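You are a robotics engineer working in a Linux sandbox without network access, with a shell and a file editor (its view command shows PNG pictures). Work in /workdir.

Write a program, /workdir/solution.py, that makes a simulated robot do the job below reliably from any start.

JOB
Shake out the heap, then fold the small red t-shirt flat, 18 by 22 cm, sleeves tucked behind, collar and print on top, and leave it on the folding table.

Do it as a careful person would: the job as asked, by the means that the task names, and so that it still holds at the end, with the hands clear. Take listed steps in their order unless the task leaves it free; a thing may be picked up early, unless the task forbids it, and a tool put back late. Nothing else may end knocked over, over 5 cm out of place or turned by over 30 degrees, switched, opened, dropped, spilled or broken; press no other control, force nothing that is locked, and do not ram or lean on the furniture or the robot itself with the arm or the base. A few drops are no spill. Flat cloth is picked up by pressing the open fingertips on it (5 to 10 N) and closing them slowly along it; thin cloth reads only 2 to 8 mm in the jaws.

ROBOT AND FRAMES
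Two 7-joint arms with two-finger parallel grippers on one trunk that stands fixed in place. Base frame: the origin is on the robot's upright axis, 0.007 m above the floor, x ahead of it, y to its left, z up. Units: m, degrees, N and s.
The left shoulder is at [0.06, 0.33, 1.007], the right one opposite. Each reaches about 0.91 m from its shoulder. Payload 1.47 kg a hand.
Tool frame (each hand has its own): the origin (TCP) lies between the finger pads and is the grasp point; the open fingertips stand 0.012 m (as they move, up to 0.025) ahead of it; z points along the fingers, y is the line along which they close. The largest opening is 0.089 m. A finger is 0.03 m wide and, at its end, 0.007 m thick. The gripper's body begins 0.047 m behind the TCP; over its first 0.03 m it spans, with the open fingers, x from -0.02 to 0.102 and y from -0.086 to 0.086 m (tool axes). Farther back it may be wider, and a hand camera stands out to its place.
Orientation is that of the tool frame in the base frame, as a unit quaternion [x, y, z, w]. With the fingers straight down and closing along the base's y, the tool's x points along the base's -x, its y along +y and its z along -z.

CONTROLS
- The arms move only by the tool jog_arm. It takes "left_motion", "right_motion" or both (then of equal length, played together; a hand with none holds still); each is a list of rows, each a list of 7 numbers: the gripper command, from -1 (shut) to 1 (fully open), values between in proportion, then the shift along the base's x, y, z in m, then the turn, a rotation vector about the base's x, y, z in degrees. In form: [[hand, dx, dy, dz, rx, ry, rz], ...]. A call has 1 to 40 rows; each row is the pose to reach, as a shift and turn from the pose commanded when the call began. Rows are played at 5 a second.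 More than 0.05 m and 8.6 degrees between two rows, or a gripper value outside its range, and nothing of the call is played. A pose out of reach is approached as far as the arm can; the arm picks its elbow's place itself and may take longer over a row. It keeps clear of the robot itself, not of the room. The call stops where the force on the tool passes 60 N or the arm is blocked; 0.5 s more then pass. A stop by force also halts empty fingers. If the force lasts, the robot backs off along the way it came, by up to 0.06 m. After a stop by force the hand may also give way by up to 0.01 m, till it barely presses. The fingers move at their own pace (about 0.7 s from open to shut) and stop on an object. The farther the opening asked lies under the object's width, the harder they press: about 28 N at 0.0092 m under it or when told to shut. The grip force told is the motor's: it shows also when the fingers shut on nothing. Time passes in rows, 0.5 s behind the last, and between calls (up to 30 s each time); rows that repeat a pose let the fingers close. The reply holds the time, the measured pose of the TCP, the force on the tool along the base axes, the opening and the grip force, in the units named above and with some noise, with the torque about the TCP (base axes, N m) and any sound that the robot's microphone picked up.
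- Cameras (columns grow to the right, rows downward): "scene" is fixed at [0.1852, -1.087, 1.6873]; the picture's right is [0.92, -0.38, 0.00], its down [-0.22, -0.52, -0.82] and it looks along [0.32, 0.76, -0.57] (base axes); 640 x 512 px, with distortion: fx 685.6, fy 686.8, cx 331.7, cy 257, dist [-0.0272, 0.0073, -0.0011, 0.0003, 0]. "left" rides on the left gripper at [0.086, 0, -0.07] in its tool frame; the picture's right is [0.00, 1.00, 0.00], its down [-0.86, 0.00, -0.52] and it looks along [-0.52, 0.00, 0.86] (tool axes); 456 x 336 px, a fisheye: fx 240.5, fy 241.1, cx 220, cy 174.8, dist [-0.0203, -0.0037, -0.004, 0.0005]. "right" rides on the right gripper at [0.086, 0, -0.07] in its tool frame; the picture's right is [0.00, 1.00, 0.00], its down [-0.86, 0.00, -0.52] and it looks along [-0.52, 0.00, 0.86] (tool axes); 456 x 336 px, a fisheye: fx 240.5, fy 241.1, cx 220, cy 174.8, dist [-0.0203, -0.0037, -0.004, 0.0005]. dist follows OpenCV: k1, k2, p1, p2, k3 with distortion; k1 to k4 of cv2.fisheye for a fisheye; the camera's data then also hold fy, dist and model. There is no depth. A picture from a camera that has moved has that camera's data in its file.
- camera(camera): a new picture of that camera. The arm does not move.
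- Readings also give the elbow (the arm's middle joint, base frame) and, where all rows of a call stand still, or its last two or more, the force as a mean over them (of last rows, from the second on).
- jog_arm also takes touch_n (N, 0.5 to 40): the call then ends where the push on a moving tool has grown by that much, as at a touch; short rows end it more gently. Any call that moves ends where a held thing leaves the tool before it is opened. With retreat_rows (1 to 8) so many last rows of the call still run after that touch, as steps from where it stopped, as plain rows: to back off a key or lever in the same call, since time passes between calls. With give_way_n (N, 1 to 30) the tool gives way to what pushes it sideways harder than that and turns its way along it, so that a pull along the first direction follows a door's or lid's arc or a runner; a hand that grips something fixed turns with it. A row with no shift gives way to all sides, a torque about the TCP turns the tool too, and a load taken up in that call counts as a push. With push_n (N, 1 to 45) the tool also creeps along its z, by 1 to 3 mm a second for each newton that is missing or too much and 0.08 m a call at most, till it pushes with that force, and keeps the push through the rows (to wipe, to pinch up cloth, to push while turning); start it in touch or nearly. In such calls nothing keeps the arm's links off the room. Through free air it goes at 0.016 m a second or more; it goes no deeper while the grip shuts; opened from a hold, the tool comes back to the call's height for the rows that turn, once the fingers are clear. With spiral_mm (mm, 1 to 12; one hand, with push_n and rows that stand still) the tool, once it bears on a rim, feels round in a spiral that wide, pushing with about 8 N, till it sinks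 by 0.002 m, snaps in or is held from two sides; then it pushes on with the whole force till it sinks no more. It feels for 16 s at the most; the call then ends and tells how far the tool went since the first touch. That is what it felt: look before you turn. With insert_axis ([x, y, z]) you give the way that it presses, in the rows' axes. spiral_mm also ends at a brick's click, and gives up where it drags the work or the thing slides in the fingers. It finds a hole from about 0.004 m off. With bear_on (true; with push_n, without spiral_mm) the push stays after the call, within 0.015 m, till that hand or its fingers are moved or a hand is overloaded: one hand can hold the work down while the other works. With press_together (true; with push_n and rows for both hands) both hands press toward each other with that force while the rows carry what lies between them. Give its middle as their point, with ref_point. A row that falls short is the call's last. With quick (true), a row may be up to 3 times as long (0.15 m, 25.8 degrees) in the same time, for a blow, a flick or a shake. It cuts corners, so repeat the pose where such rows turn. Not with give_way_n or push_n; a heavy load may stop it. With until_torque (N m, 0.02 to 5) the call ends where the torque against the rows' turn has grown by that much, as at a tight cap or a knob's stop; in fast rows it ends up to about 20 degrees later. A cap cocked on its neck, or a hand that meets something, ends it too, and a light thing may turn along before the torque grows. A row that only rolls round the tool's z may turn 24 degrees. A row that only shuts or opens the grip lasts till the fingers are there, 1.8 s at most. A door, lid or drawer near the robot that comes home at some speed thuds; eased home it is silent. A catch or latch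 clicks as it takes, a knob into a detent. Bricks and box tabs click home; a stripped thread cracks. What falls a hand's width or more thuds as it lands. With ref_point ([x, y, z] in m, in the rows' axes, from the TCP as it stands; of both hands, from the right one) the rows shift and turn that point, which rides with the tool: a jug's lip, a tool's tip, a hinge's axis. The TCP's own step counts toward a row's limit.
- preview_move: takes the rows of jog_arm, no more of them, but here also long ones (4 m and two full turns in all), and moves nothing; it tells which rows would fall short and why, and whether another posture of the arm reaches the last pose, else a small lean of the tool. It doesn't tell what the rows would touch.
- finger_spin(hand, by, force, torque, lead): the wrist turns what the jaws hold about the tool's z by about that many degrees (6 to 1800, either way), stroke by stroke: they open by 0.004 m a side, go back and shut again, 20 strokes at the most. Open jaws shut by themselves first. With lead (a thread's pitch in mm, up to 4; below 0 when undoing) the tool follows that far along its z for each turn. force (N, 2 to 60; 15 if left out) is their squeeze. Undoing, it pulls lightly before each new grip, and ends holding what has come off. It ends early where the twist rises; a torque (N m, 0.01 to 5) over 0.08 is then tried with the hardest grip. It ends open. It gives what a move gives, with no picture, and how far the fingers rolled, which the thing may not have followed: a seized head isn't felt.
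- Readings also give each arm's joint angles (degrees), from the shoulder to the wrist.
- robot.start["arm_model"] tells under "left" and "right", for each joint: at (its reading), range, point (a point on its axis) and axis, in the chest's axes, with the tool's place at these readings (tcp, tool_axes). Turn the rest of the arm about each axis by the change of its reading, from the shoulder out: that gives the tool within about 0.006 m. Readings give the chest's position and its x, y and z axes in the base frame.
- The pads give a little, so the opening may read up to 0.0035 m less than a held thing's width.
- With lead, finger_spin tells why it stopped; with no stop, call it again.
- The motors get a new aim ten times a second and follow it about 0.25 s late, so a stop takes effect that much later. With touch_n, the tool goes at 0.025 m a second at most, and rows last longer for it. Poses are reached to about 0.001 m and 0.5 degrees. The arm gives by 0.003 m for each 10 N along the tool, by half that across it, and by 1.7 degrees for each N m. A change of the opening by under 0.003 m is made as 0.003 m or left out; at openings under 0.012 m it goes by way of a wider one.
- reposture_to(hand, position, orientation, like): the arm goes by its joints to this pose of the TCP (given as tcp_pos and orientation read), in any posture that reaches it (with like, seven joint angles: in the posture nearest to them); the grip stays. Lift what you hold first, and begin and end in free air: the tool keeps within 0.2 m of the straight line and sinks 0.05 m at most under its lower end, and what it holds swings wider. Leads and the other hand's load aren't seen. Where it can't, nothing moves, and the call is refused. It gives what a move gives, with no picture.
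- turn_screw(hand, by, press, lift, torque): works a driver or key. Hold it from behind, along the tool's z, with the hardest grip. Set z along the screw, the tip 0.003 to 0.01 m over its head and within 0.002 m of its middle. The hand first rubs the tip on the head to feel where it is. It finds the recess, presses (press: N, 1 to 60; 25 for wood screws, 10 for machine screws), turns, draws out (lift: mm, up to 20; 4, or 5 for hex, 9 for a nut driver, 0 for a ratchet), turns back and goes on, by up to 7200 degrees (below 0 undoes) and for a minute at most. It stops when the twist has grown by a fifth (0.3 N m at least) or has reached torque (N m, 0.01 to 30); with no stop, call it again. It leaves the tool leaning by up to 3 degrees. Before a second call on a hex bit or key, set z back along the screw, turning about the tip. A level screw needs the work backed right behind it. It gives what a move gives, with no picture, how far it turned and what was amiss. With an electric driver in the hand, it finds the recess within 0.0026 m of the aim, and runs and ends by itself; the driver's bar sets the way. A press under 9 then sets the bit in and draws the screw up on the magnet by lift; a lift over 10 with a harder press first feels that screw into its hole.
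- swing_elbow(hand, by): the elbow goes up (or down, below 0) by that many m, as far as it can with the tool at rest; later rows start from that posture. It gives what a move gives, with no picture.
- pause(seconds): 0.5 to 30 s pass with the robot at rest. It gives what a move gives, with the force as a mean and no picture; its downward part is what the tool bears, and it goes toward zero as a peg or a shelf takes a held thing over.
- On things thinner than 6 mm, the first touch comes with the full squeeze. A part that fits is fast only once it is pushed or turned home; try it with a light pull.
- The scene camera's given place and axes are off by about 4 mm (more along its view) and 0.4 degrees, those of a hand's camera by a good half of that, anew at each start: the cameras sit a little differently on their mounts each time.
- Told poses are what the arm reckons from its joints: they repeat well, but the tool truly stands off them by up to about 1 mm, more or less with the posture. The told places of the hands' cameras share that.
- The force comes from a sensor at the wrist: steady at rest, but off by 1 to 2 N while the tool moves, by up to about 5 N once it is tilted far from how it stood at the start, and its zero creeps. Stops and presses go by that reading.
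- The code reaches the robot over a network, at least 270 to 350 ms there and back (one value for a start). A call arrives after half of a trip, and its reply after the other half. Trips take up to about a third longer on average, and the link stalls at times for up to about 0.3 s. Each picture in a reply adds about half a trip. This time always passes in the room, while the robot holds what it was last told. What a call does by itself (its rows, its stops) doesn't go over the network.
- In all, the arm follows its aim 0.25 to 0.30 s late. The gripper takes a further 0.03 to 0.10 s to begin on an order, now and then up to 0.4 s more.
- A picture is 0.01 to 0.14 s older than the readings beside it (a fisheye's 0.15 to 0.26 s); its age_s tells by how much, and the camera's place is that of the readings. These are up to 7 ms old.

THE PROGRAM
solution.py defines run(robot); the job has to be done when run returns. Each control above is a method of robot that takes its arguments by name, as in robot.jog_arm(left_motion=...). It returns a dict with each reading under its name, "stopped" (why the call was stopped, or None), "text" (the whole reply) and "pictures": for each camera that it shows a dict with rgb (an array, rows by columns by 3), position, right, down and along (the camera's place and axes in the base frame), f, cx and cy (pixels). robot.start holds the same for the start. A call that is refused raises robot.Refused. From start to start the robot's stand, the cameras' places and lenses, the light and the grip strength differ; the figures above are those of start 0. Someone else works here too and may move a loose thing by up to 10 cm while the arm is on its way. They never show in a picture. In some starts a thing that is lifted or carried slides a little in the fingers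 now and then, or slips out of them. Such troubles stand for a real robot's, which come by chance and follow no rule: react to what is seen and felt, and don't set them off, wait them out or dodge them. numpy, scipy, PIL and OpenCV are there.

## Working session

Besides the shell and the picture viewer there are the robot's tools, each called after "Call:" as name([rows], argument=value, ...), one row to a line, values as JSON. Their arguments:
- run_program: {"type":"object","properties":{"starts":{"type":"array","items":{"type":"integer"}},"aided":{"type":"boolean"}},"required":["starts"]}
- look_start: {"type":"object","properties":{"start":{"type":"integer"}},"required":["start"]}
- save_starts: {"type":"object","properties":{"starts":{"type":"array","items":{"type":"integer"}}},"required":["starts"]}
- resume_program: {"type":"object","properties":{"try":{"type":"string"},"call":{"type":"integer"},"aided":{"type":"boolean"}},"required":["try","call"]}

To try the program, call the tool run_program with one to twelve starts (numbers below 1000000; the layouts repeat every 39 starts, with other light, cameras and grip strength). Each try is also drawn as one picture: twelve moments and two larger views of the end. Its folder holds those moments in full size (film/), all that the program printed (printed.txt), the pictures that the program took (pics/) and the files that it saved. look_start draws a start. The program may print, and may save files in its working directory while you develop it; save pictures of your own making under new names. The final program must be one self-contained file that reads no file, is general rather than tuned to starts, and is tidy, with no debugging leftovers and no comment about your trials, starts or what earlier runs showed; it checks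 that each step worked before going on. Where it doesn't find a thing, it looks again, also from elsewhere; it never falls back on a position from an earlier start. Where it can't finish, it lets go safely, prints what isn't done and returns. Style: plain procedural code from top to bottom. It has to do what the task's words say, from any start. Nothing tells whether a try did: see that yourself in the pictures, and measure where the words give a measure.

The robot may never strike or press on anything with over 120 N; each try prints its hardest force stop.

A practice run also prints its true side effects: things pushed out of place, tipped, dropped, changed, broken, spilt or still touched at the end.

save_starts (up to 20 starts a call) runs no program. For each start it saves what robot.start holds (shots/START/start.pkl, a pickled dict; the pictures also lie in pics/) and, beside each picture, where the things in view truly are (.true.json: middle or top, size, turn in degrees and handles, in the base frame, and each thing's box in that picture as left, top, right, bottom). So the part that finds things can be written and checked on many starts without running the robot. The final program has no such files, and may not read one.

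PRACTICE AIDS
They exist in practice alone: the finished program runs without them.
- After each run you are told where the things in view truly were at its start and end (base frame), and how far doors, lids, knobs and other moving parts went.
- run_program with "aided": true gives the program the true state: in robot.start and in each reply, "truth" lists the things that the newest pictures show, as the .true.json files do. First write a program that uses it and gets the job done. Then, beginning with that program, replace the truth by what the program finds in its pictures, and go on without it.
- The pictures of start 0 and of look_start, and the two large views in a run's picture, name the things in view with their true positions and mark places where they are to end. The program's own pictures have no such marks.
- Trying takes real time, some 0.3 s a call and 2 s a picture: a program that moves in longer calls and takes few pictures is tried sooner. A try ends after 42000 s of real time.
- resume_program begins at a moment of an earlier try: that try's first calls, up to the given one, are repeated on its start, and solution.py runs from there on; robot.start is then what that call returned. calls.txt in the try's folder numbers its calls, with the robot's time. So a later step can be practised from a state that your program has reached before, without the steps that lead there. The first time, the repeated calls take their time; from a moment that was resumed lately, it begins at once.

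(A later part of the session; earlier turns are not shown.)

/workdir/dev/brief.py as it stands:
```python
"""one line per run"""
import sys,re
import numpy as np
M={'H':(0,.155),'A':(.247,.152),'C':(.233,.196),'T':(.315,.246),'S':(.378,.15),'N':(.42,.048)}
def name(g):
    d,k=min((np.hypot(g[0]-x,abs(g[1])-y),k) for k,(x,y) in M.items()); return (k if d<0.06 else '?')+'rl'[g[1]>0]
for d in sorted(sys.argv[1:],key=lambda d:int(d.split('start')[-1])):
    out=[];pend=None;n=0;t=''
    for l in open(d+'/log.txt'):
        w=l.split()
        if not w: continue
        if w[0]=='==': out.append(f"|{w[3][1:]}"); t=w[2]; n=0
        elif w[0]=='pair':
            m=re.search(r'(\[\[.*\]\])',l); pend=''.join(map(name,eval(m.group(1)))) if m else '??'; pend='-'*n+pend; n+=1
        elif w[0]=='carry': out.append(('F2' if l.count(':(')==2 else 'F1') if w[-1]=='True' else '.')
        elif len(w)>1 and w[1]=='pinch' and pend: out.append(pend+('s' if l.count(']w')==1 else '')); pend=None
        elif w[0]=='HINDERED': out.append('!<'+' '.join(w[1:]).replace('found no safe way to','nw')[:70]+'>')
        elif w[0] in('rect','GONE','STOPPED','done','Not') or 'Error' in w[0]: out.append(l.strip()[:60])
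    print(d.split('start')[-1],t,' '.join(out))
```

Call:
run_program(starts=[0,1,2,3,4,5,6,7,8,9,10,11], aided=true)

```text
start 0: the program ran to its end; ended at 8 s after 4 calls; force stops 0; side effects: none; picture: runs/015_start0/film.png
truly, at the start (base frame, m): small red t-shirt middle [0.578, -0.111, 0.872], its own corners (two of the hem, then the upper outer ends) [[0.639, -0.105, 0.848], [0.558, -0.133, 0.883], [0.514, 0.0, 0.847], [0.651, -0.165, 0.847]], the middle of its top edge [0.537, -0.113, 0.855], 21% lying open; towel warmer door middle [0.726, 0.303, 1.045], turned to 0.0 degrees (shut 0.0, open 110.0); towel warmer switch middle [0.725, 0.154, 0.88], turned to -7.0 degrees (shut -7.0, open 7.0)
truly, at the end (base frame, m): folding table top [0.634, -0.115, 0.846], turned -91.0 degrees; small red t-shirt middle [0.578, -0.111, 0.872], its own corners (two of the hem, then the upper outer ends) [[0.639, -0.105, 0.848], [0.558, -0.133, 0.883], [0.514, 0.0, 0.847], [0.651, -0.165, 0.847]], the middle of its top edge [0.537, -0.113, 0.855], 21% lying open; guest towel middle [0.206, 0.51, 1.098], its own corners [[0.051, 0.501, 0.925], [0.359, 0.498, 0.928], [0.359, 0.521, 0.958], [0.059, 0.521, 0.96]], 5% lying open; towel warmer door middle [0.726, 0.303, 1.045], turned to 0.0 degrees (shut 0.0, open 110.0); towel warmer switch middle [0.725, 0.154, 0.88], turned to -7.0 degrees (shut -7.0, open 7.0)
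truly, parts that move: towel warmer door turns from 0 (shut) to 110 (open) degrees: 0 at the start, 0 to 0 on the way, 0 at the end; towel warmer switch turns from -7 (shut) to 7 (open) degrees: -7 at the start, -7 to -7 on the way, -7 at the end

start 1: the program ran to its end; ended at 9 s after 4 calls; force stops 0; side effects: none; picture: runs/015_start1/film.png
truly, at the start (base frame, m): folding table top [0.613, -0.14, 0.846], turned -93.0 degrees; small red t-shirt middle [0.521, -0.137, 0.873], its own corners (two of the hem, then the upper outer ends) [[0.468, -0.227, 0.848], [0.521, -0.184, 0.866], [0.536, -0.261, 0.847], [0.451, -0.052, 0.847]], the middle of its top edge [0.584, -0.145, 0.856], 22% lying open; towel warmer door middle [0.723, 0.274, 1.045], turned to 0.0 degrees (shut 0.0, open 110.0); towel warmer switch middle [0.715, 0.125, 0.88], turned to -7.0 degrees (shut -7.0, open 7.0); guest towel middle [0.211, 0.502, 1.098], its own corners [[0.056, 0.499, 0.925], [0.363, 0.484, 0.928], [0.364, 0.507, 0.958], [0.065, 0.519, 0.959]], 5% lying open
truly, at the end (base frame, m): folding table top [0.613, -0.14, 0.846], turned -93.0 degrees; small red t-shirt middle [0.521, -0.137, 0.873], its own corners (two of the hem, then the upper outer ends) [[0.468, -0.227, 0.848], [0.521, -0.184, 0.866], [0.536, -0.261, 0.847], [0.451, -0.052, 0.847]], the middle of its top edge [0.584, -0.145, 0.856], 22% lying open; towel warmer door middle [0.723, 0.274, 1.045], turned to 0.0 degrees (shut 0.0, open 110.0); towel warmer switch middle [0.715, 0.125, 0.88], turned to -7.0 degrees (shut -7.0, open 7.0); guest towel middle [0.211, 0.502, 1.098], its own corners [[0.056, 0.499, 0.925], [0.363, 0.484, 0.928], [0.364, 0.507, 0.958],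 [0.065, 0.519, 0.959]], 5% lying open
truly, parts that move: towel warmer door turns from 0 (shut) to 110 (open) degrees: 0 at the start, 0 to 0 on the way, 0 at the end; towel warmer switch turns from -7 (shut) to 7 (open) degrees: -7 at the start, -7 to -7 on the way, -7 at the end

start 2: the program ran to its end; ended at 8 s after 4 calls; force stops 0; side effects: none; picture: runs/015_start2/film.png
truly, at the start (base frame, m): folding table top [0.567, -0.435, 0.85], turned -139.0 degrees; small red t-shirt middle [0.489, -0.373, 0.882], its own corners (two of the hem, then the upper outer ends) [[0.538, -0.385, 0.852], [0.493, -0.366, 0.852], [0.442, -0.283, 0.851], [0.525, -0.449, 0.851]], the middle of its top edge [0.415, -0.367, 0.852], 20% lying open
truly, at the end (base frame, m): folding table top [0.567, -0.435, 0.85], turned -139.0 degrees; small red t-shirt middle [0.489, -0.373, 0.882], its own corners (two of the hem, then the upper outer ends) [[0.538, -0.385, 0.852], [0.493, -0.366, 0.852], [0.442, -0.283, 0.851], [0.525, -0.449, 0.851]], the middle of its top edge [0.415, -0.367, 0.852], 20% lying open; guest towel middle [0.748, 0.301, 1.102], its own corners [[0.637, 0.41, 0.93], [0.841, 0.179, 0.932], [0.858, 0.194, 0.962], [0.658, 0.417, 0.964]], 5% lying open
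truly, parts that move: tumble dryer water tank slides from 0 (shut) to 200 (open) mm: 0 at the start, 0 to 0 on the way, 0 at the end

start 3: the program ran to its end; ended at 7 s after 4 calls; force stops 0; side effects: none; picture: runs/015_start3/film.png
truly, at the start (base frame, m): folding table top [0.485, 0.448, 0.845], turned -38.0 degrees; small red t-shirt middle [0.386, 0.377, 0.871], its own corners (two of the hem, then the upper outer ends) [[0.416, 0.43, 0.847], [0.407, 0.395, 0.874], [0.332, 0.463, 0.846], [0.476, 0.427, 0.846]], the middle of its top edge [0.364, 0.355, 0.852], 22% lying open; towel warmer switch middle [0.328, 0.684, 0.879], turned to -7.0 degrees (shut -7.0, open 7.0); towel warmer door middle [0.21, 0.776, 1.044], turned to 0.0 degrees (shut 0.0, open 110.0); towel warmer plug middle [0.653, 0.822, 1.045], turned -38.0 degrees; towel warmer cord middle [0.615, 0.815, 0.907]
truly, at the end (base frame, m): folding table top [0.485, 0.448, 0.845], turned -38.0 degrees; small red t-shirt middle [0.386, 0.377, 0.871], its own corners (two of the hem, then the upper outer ends) [[0.416, 0.43, 0.847], [0.407, 0.395, 0.874], [0.332, 0.463, 0.846], [0.476, 0.427, 0.846]], the middle of its top edge [0.364, 0.355, 0.852], 22% lying open
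truly, parts that move: towel warmer switch turns from -7 (shut) to 7 (open) degrees: -7 at the start, -7 to -7 on the way, -7 at the end; towel warmer door turns from 0 (shut) to 110 (open) degrees: 0 at the start, 0 to 0 on the way, 0 at the end

start 4: the program ran to its end; ended at 8 s after 4 calls; force stops 0; side effects: none; picture: runs/015_start4/film.png
truly, at the start (base frame, m): folding table top [0.609, -0.163, 0.851], turned -94.0 degrees; small red t-shirt middle [0.526, -0.147, 0.877], its own corners (two of the hem, then the upper outer ends) [[0.613, -0.189, 0.86], [0.584, -0.164, 0.876], [0.451, -0.226, 0.867], [0.618, -0.092, 0.852]], the middle of its top edge [0.604, -0.165, 0.888], 22% lying open; towel warmer door middle [0.725, 0.249, 1.05], turned to 0.0 degrees (shut 0.0, open 110.0); towel warmer switch middle [0.715, 0.1, 0.885], turned to -7.0 degrees (shut -7.0, open 7.0)
truly, at the end (base frame, m): folding table top [0.609, -0.163, 0.851], turned -94.0 degrees; small red t-shirt middle [0.526, -0.147, 0.877], its own corners (two of the hem, then the upper outer ends) [[0.613, -0.189, 0.86], [0.584, -0.164, 0.876], [0.451, -0.226, 0.867], [0.618, -0.092, 0.852]], the middle of its top edge [0.604, -0.165, 0.888], 22% lying open; guest towel middle [0.217, 0.485, 1.103], its own corners [[0.062, 0.484, 0.93], [0.369, 0.464, 0.933], [0.37, 0.487, 0.963], [0.071, 0.503, 0.965]], 5% lying open; towel warmer door middle [0.725, 0.249, 1.05], turned to 0.0 degrees (shut 0.0, open 110.0); towel warmer switch middle [0.715, 0.1, 0.885], turned to -7.0 degrees (shut -7.0, open 7.0)
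truly, parts that move: towel warmer door turns from 0 (shut) to 110 (open) degrees: 0 at the start, 0 to 0 on the way, 0 at the end; towel warmer switch turns from -7 (shut) to 7 (open) degrees: -7 at the start, -7 to -7 on the way, -7 at the end

start 5: the program ran to its end; ended at 11 s after 5 calls; force stops 0; side effects: none; picture: runs/015_start5/film.png
truly, at the start (base frame, m): small red t-shirt middle [0.521, 0.316, 0.887], its own corners (two of the hem, then the upper outer ends) [[0.502, 0.327, 0.856], [0.509, 0.281, 0.857], [0.541, 0.376, 0.856], [0.444, 0.286, 0.856]], the middle of its top edge [0.493, 0.383, 0.862], 19% lying open; towel warmer door middle [0.376, 0.703, 1.054], turned to 0.0 degrees (shut 0.0, open 110.0); towel warmer switch middle [0.473, 0.59, 0.889], turned to -7.0 degrees (shut -7.0, open 7.0)
truly, at the end (base frame, m): small red t-shirt middle [0.521, 0.316, 0.887], its own corners (two of the hem, then the upper outer ends) [[0.502, 0.327, 0.856], [0.509, 0.281, 0.857], [0.541, 0.376, 0.856], [0.444, 0.286, 0.856]], the middle of its top edge [0.493, 0.383, 0.862], 19% lying open
truly, parts that move: towel warmer door turns from 0 (shut) to 110 (open) degrees: 0 at the start, 0 to 0 on the way, 0 at the end; towel warmer switch turns from -7 (shut) to 7 (open) degrees: -7 at the start, -7 to -7 on the way, -7 at the end

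start 6: the program ran to its end; ended at 10 s after 5 calls; force stops 0; side effects: none; picture: runs/015_start6/film.png
truly, at the start (base frame, m): folding table top [0.506, 0.429, 0.858], turned -41.0 degrees; small red t-shirt middle [0.389, 0.384, 0.889], its own corners (two of the hem, then the upper outer ends) [[0.404, 0.442, 0.859], [0.383, 0.412, 0.867], [0.3, 0.379, 0.859], [0.476, 0.409, 0.859]], the middle of its top edge [0.37, 0.328, 0.866], 18% lying open; towel warmer door middle [0.246, 0.769, 1.057], turned to 0.0 degrees (shut 0.0, open 110.0); towel warmer switch middle [0.359, 0.671, 0.892], turned to -7.0 degrees (shut -7.0, open 7.0); towel warmer plug middle [0.69, 0.795, 1.058], turned -41.0 degrees
truly, at the end (base frame, m): folding table top [0.506, 0.429, 0.858], turned -41.0 degrees; small red t-shirt middle [0.389, 0.384, 0.889], its own corners (two of the hem, then the upper outer ends) [[0.404, 0.442, 0.859], [0.383, 0.412, 0.867], [0.3, 0.379, 0.859], [0.476, 0.409, 0.859]], the middle of its top edge [0.37, 0.328, 0.866], 18% lying open
truly, parts that move: towel warmer door turns from 0 (shut) to 110 (open) degrees: 0 at the start, 0 to 0 on the way, 0 at the end; towel warmer switch turns from -7 (shut) to 7 (open) degrees: -7 at the start, -7 to -7 on the way, -7 at the end

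start 7: the program ran to its end; ended at 7 s after 4 calls; force stops 0; side effects: none; picture: runs/015_start7/film.png
truly, at the start (base frame, m): folding table top [0.439, -0.487, 0.859], turned -129.0 degrees; small red t-shirt middle [0.354, -0.385, 0.889], its own corners (two of the hem, then the upper outer ends) [[0.425, -0.422, 0.86], [0.356, -0.397, 0.86], [0.31, -0.337, 0.86], [0.343, -0.482, 0.86]], the middle of its top edge [0.265, -0.35, 0.855], 19% lying open; guest towel middle [0.492, 0.269, 1.11], its own corners [[0.365, 0.358, 0.938], [0.605, 0.164, 0.94], [0.618, 0.182, 0.971], [0.384, 0.369, 0.972]], 5% lying open
truly, at the end (base frame, m): folding table top [0.439, -0.487, 0.859], turned -129.0 degrees; small red t-shirt middle [0.354, -0.385, 0.889], its own corners (two of the hem, then the upper outer ends) [[0.425, -0.422, 0.86], [0.356, -0.397, 0.86], [0.31, -0.337, 0.86], [0.343, -0.482, 0.86]], the middle of its top edge [0.265, -0.35, 0.855], 19% lying open; guest towel middle [0.492, 0.269, 1.11], its own corners [[0.365, 0.358, 0.938], [0.605, 0.164, 0.94], [0.618, 0.182, 0.971], [0.384, 0.369, 0.972]], 5% lying open

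start 8: the program ran to its end; ended at 8 s after 4 calls; force stops 0; side effects: none; picture: runs/015_start8/film.png
truly, at the start (base frame, m): folding table top [0.64, -0.172, 0.855], turned -95.0 degrees; small red t-shirt middle [0.554, -0.071, 0.882], its own corners (two of the hem, then the upper outer ends) [[0.514, -0.005, 0.874], [0.557, -0.041, 0.9], [0.533, -0.176, 0.859], [0.48, -0.001, 0.856]], the middle of its top edge [0.526, -0.044, 0.856], 20% lying open
truly, at the end (base frame, m): folding table top [0.64, -0.172, 0.855], turned -95.0 degrees; small red t-shirt middle [0.554, -0.071, 0.882], its own corners (two of the hem, then the upper outer ends) [[0.514, -0.005, 0.874], [0.557, -0.041, 0.9], [0.533, -0.176, 0.859], [0.48, -0.001, 0.856]], the middle of its top edge [0.526, -0.044, 0.856], 20% lying open; towel warmer door middle [0.764, 0.238, 1.054], turned to 0.0 degrees (shut 0.0, open 110.0); guest towel middle [0.261, 0.484, 1.107], its own corners [[0.106, 0.486, 0.934], [0.413, 0.46, 0.937], [0.414, 0.483, 0.967], [0.115, 0.505, 0.968]], 5% lying open; towel warmer switch middle [0.751, 0.089, 0.889], turned to -7.0 degrees (shut -7.0, open 7.0)
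truly, parts that move: towel warmer door turns from 0 (shut) to 110 (open) degrees: 0 at the start, 0 to 0 on the way, 0 at the end; towel warmer switch turns from -7 (shut) to 7 (open) degrees: -7 at the start, -7 to -7 on the way, -7 at the end

start 9: the program ran to its end; ended at 10 s after 4 calls; force stops 0; side effects: none; picture: runs/015_start9/film.png
truly, at the start (base frame, m): folding table top [0.638, -0.191, 0.858], turned -97.0 degrees; small red t-shirt middle [0.543, -0.164, 0.886], its own corners (two of the hem, then the upper outer ends) [[0.525, -0.238, 0.866], [0.534, -0.237, 0.863], [0.548, -0.267, 0.859], [0.491, -0.07, 0.859]], the middle of its top edge [0.6, -0.168, 0.872], 21% lying open; towel warmer switch middle [0.756, 0.067, 0.892], turned to -7.0 degrees (shut -7.0, open 7.0); towel warmer door middle [0.773, 0.215, 1.057], turned to 0.0 degrees (shut 0.0, open 110.0)
truly, at the end (base frame, m): folding table top [0.638, -0.191, 0.858], turned -97.0 degrees; small red t-shirt middle [0.543, -0.164, 0.886], its own corners (two of the hem, then the upper outer ends) [[0.525, -0.238, 0.866], [0.534, -0.237, 0.863], [0.548, -0.267, 0.859], [0.491, -0.07, 0.859]], the middle of its top edge [0.6, -0.168, 0.872], 21% lying open; guest towel middle [0.277, 0.475, 1.11], its own corners [[0.122, 0.481, 0.937], [0.428, 0.447, 0.94], [0.43, 0.47, 0.97], [0.132, 0.5, 0.971]], 5% lying open; towel warmer door middle [0.773, 0.215, 1.057], turned to 0.0 degrees (shut 0.0, open 110.0); towel warmer switch middle [0.756, 0.067, 0.892], turned to -7.0 degrees (shut -7.0, open 7.0)
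truly, parts that move: towel warmer switch turns from -7 (shut) to 7 (open) degrees: -7 at the start, -7 to -7 on the way, -7 at the end; towel warmer door turns from 0 (shut) to 110 (open) degrees: 0 at the start, 0 to 0 on the way, 0 at the end

start 10: the program ran to its end; ended at 9 s after 5 calls; force stops 0; side effects: none; picture: runs/015_start10/film.png
truly, at the start (base frame, m): folding table top [0.536, 0.378, 0.861], turned -46.0 degrees; small red t-shirt middle [0.439, 0.365, 0.893], its own corners (two of the hem, then the upper outer ends) [[0.437, 0.315, 0.863], [0.411, 0.36, 0.883], [0.508, 0.317, 0.863], [0.35, 0.355, 0.862]], the middle of its top edge [0.514, 0.419, 0.866], 18% lying open; towel warmer switch middle [0.411, 0.632, 0.895], turned to -7.0 degrees (shut -7.0, open 7.0); towel warmer door middle [0.307, 0.739, 1.06], turned to 0.0 degrees (shut 0.0, open 110.0); towel warmer plug middle [0.752, 0.727, 1.061], turned -46.0 degrees; towel warmer cord middle [0.713, 0.725, 0.923]
truly, at the end (base frame, m): folding table top [0.536, 0.378, 0.861], turned -46.0 degrees; small red t-shirt middle [0.439, 0.365, 0.893], its own corners (two of the hem, then the upper outer ends) [[0.437, 0.315, 0.863], [0.411, 0.36, 0.883], [0.508, 0.317, 0.863], [0.35, 0.355, 0.862]], the middle of its top edge [0.514, 0.419, 0.866], 18% lying open
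truly, parts that move: towel warmer switch turns from -7 (shut) to 7 (open) degrees: -7 at the start, -7 to -7 on the way, -7 at the end; towel warmer door turns from 0 (shut) to 110 (open) degrees: 0 at the start, 0 to 0 on the way, 0 at the end

start 11: the program ran to its end; ended at 10 s after 5 calls; force stops 0; side effects: none; picture: runs/015_start11/film.png
truly, at the start (base frame, m): folding table top [0.611, -0.363, 0.844], turned -139.0 degrees; small red t-shirt middle [0.579, -0.236, 0.873], its own corners (two of the hem, then the upper outer ends) [[0.523, -0.213, 0.846], [0.561, -0.236, 0.846], [0.538, -0.351, 0.846], [0.618, -0.126, 0.845]], the middle of its top edge [0.61, -0.23, 0.849], 22% lying open
truly, at the end (base frame, m): folding table top [0.611, -0.363, 0.844], turned -139.0 degrees; small red t-shirt middle [0.579, -0.236, 0.873], its own corners (two of the hem, then the upper outer ends) [[0.523, -0.213, 0.846], [0.561, -0.236, 0.846], [0.538, -0.351, 0.846], [0.618, -0.126, 0.845]], the middle of its top edge [0.61, -0.23, 0.849], 22% lying open
truly, parts that move: tumble dryer water tank slides from 0 (shut) to 200 (open) mm: 0 at the start, 0 to 0 on the way, 0 at the end
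```

```bash
cd /workdir/dev; python3 brief.py ../runs/015_start*
```

```text
0  KeyError: 't'
1  KeyError: 't'
2  KeyError: 't'
3  KeyError: 't'
4  KeyError: 't'
5  KeyError: 't'
6  KeyError: 't'
7  KeyError: 't'
8  KeyError: 't'
9  KeyError: 't'
10  KeyError: 't'
11  KeyError: 't'
```

```bash
cd /workdir/dev; ls; ls parts; wc -l parts/*; cat xdev.py; cat e11.py; cat mk.py
```

```text
brief.py
chain.py
chain2.py
chain3.py
chain4.py
dv.py
e0.py
e1.py
e10.py
e11.py
e2.py
e3.py
e4.py
e5.py
e6.py
e7.py
e8.py
e9.py
fake.py
fres.py
fv.py
kin.py
matplotlib_free.py
mk.py
mkset.py
mont.py
parts
parts_v1
t1.py
t10.py
t11.py
t12.py
t13.py
t14.py
t2.py
t3.py
t4.py
t5.py
t6.py
t7.py
t8.py
t9.py
tops.py
tp.py
util.py
world.py
wt.sh
xdev.py
xlib.py
10_motion.py
20_vision.py
25_shirt.py
30_handling.py
40_shaking.py
50_folding.py
  342 parts/10_motion.py
  154 parts/20_vision.py
   97 parts/25_shirt.py
  154 parts/30_handling.py
  280 parts/40_shaking.py
   91 parts/50_folding.py
 1118 total

# ================= development harness
import pickle, time, builtins
def print(*a,**k):
    with open('log.txt','a') as f: builtins.print(*a,**k,file=f)
def short(v):
    if isinstance(v,np.ndarray): return str(v.round(3).tolist()) if v.size<=4 else '.'
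    if isinstance(v,(float,np.floating)): return f'{v:.3f}'
    if isinstance(v,dict): return '.' if 'rgb' in v or 'joints' in str(v.get('left',''))[:2000] else '{'+' '.join(f'{k}:{short(x)}' for k,x in v.items())+'}'
    if isinstance(v,(list,tuple)): return '('+' '.join(map(short,v))+')' if len(v)<6 else '.'
    return str(v)[:40]
def log(*a): print('  ',*map(short,a))
def status(tag=''):
    r=rig['now']
    print(f"{r['t']:.0f}s/{time.time()-rig['w']:.0f}",tag,*[f"{h[0]}{short(tcp_of(h))}w{r[h+'_gripper_width']*1000:.1f}" for h in HANDS if rig['grip'][h]<0])
def traced(*names):
    for n in names:
        def w(*a,_f=globals()[n],_n=n,**k):
            try: return _f(*a,**k)
            finally: status(_n)
        globals()[n]=w
class Spy:
    def __init__(s,r): s.r=r; s.start=r.start; s.Refused=r.Refused
    def __getattr__(s,n): return getattr(s.r,n)
    def jog_arm(s,**k):
        t=rig['now']['t']; r=s.r.jog_arm(**k); keep=lambda d:{a:b for a,b in d.items() if a.startswith(('left_','right_')) or a in('t','stopped')}
        with open('jogs.pk','ab') as f: pickle.dump((keep(rig['now']),k,keep(r)),f)
        if r['stopped'] and 'as was asked' not in r['stopped']: print('  STOPPED',r['stopped'])
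        for l in r['text'].split('\n'):
            if l and not l.startswith(('t:','left_','right_','chest','left joints','right joints','stops so','hardest','stopped in')): print('  >',l)
        return r
    def reposture_to(s,**k):
        print('  reposture',k['hand'],rig['now'][k['hand']+'_joint angles'],np.round(k['like']),rig['now']['t']); r=s.r.reposture_to(**k); print('    ->',r[k['hand']+'_joint angles'],r['t'],r['stopped']); return r
    def camera(s,camera):
        r=s.r.camera(camera=camera); rig['n']+=1
        t=[t for t in r.get('truth',[]) if 'shirt' in t['name']]
        rig['truth']={k:(to_table(v) if k in('centre','corners','own_corners','neck') else v) for k,v in t[0].items()} if t else None
        tag='scene' if camera=='scene' else 'top' if tcp_of(camera)[2]>0.35 else 'near'
        pickle.dump(dict(pic=r['pictures'][camera],R=rig['axes'],o=rig['origin'],truth=rig['truth'],tag=tag,memo=rig.get('memo'),start={k:rig['start'][k] for k in('arm_model','chest position','chest axes')},r={k:v for k,v in rig['now'].items() if k not in('pictures','text','arm_model')}),open(f"s{rig['n']:03d}_{tag}_{camera}.pkl",'wb'))
        if tag=='top': print(f"== s{rig['n']:03d} {r['t']:.0f}s",rig['truth'] and rig['truth']['lies_open'])
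        return r
def init(robot):
    st={**START0,**{k:v for k,v in robot.start.items() if k not in('arm_model','chest position','chest axes')}}
    rig.update(robot=Spy(robot),start=st,now=robot.start,n=0,w=time.time())
    if 'left_tcp_pos' not in robot.start: rig['now']=robot.pause(seconds=0.5)
    rig['grip']={h:(rig['now'][h+'_gripper_width']/0.0445-1 if rig['now'][h+'_gripper_width']>0.02 else -1.0) for h in HANDS}
    set_frame(YAW,ORG); rig['near']=min(HANDS,key=lambda h:np.linalg.norm(shoulder(h)[:2]-[0,-0.05])); rig.update(far=OTHER[rig['near']],setbacks=0,tried=[],airborne=False,why=None,luck=np.random.default_rng(0))
def unroll():
    for h in HANDS:
        q=np.array(rig['now'][h+'_joint angles']); ax=arm_pose(h,q)[3][6]
        perform(first(plan({h:[(0.5*(p+tcp_of(h)),turn(-ax*np.radians(q[6])*0.45)@tool_of(h),None),(p,M,None)]},**BRISK) for p,M,_ in parking_poses(h) for p in [p+0.08*UP]),'unroll',quick=True)
traced('pinch','stretch','let_go')
def run(robot):
    global RELEASE,SHALLOW,FOLD_DEPTH,FOLD_CLOSING,BOTH,NECK_DEPTH,APEX,LOWER
    pickstart(robot); k=list(DEV).index(NO)
    RELEASE=(0.04,0.07)[k%2]; SHALLOW=(0.008,0.008,0.016)[k%3]; FOLD_DEPTH=(0.008,0.015)[k//2%2]; FOLD_CLOSING=(0,90)[k//3%2]; BOTH=k%4<3; NECK_DEPTH=(0.004,0.015)[k%2]; APEX=(0.03,0.06,0.11)[k%3]
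    LOWER=((0,1),(1,0))[k%5==4]
    log('variant',NO,dict(lo=LOWER,rel=RELEASE,sh=SHALLOW,fd=FOLD_DEPTH,fc=FOLD_CLOSING,both=BOTH,nd=NECK_DEPTH,ap=APEX))
    try: main()
    except Exception:
        import traceback; print(traceback.format_exc())
def main():
    unroll(); shaken=False; lie=None; folds=0; halved=False
    while rig['now']['t']<300:
        try:
            v=look()
            if area_of(v['shirt'])<0.005: return print('GONE')
            if halved:
                photograph('scene'); P=MAP[v['shirt']]; log('rect',np.array(cv2.minAreaRect(P.astype('f4'))[1]))
                if halved>1: return
                halved=2; slide(v,np.array([P[:,0].max()-0.04,P[:,1].mean()]),np.array([0.08,0])); continue
            if not folds:
                lie=recognise(v); upper=on_cut(lie,lie['rim'])[:,0]>0.06
                log('lie',lie['score'],lie['sure'],'up' if lie['face_up'] else 'down',wrap(lie['angle']),lie['size'],'area',area_of(v['shirt']),'match',lie['match'][upper].mean())
                if lie['face_up'] or abs(wrap(lie['angle']))>25 or area_of(v['shirt'])<0.108:
                    if rig['now']['t']>225: return
                    shake_out(v,lie,shaken); shaken=True; rig.update(setbacks=0,airborne=False); continue
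            else:
                rim=outline(v['shirt']); lie=refined(lie,rim,(on_cut(lie,rim)[:,0]>0.05)*1.0) if folds==1 else lie; log('lie',lie['hem'],lie['angle'])
            rig['memo']={k:lie[k] for k in('hem','angle','size')}
            E={s:[sp['excess'] for sp in flap_spots(v,lie,s)] for s in(1,-1)}; side=max(E,key=lambda s:max(E[s],default=0))
            log('excess',E); folds+=1
            if E[side] and folds<7: fold_side(v,lie,side)
            else: fold_in_half(v,lie); halved=1
            rig['setbacks']=0
        except Hindered as e:
            log('HINDERED',str(e),rig.get('why')); rig['setbacks']+=1
            if rig['setbacks']>5: return
            try: put_down()
            except Hindered as e: log('HINDERED again',str(e),rig.get('why'))
            rig['airborne']=False
import sys
from util import *
def block(starts):
    D={}
    for i in starts:
        R,o=true_frame(i);s=load(i)
        D[i]=(np.degrees(np.arctan2(R[1,0],R[0,0])).item(),o.tolist(),{k:s[k] for k in('arm_model','chest position','chest axes','left_tcp_pos')})
    return f"\nDEV={D!r}\n"+'''
def pickstart(robot):
    global YAW,ORG,START0,NO
    NO=min(DEV,key=lambda i:np.linalg.norm(np.array(DEV[i][2]['left_tcp_pos'])-robot.start.get('left_tcp_pos',0)))
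    YAW,ORG,START0=DEV[NO]; init(robot)
'''
src=''.join(open(f).read() for f in sorted(glob.glob('parts/[1-8]*.py')))
open('/workdir/solution.py','w').write(src+open('xdev.py').read()+block(map(int,sys.argv[2:]))+open(sys.argv[1]).read())
```

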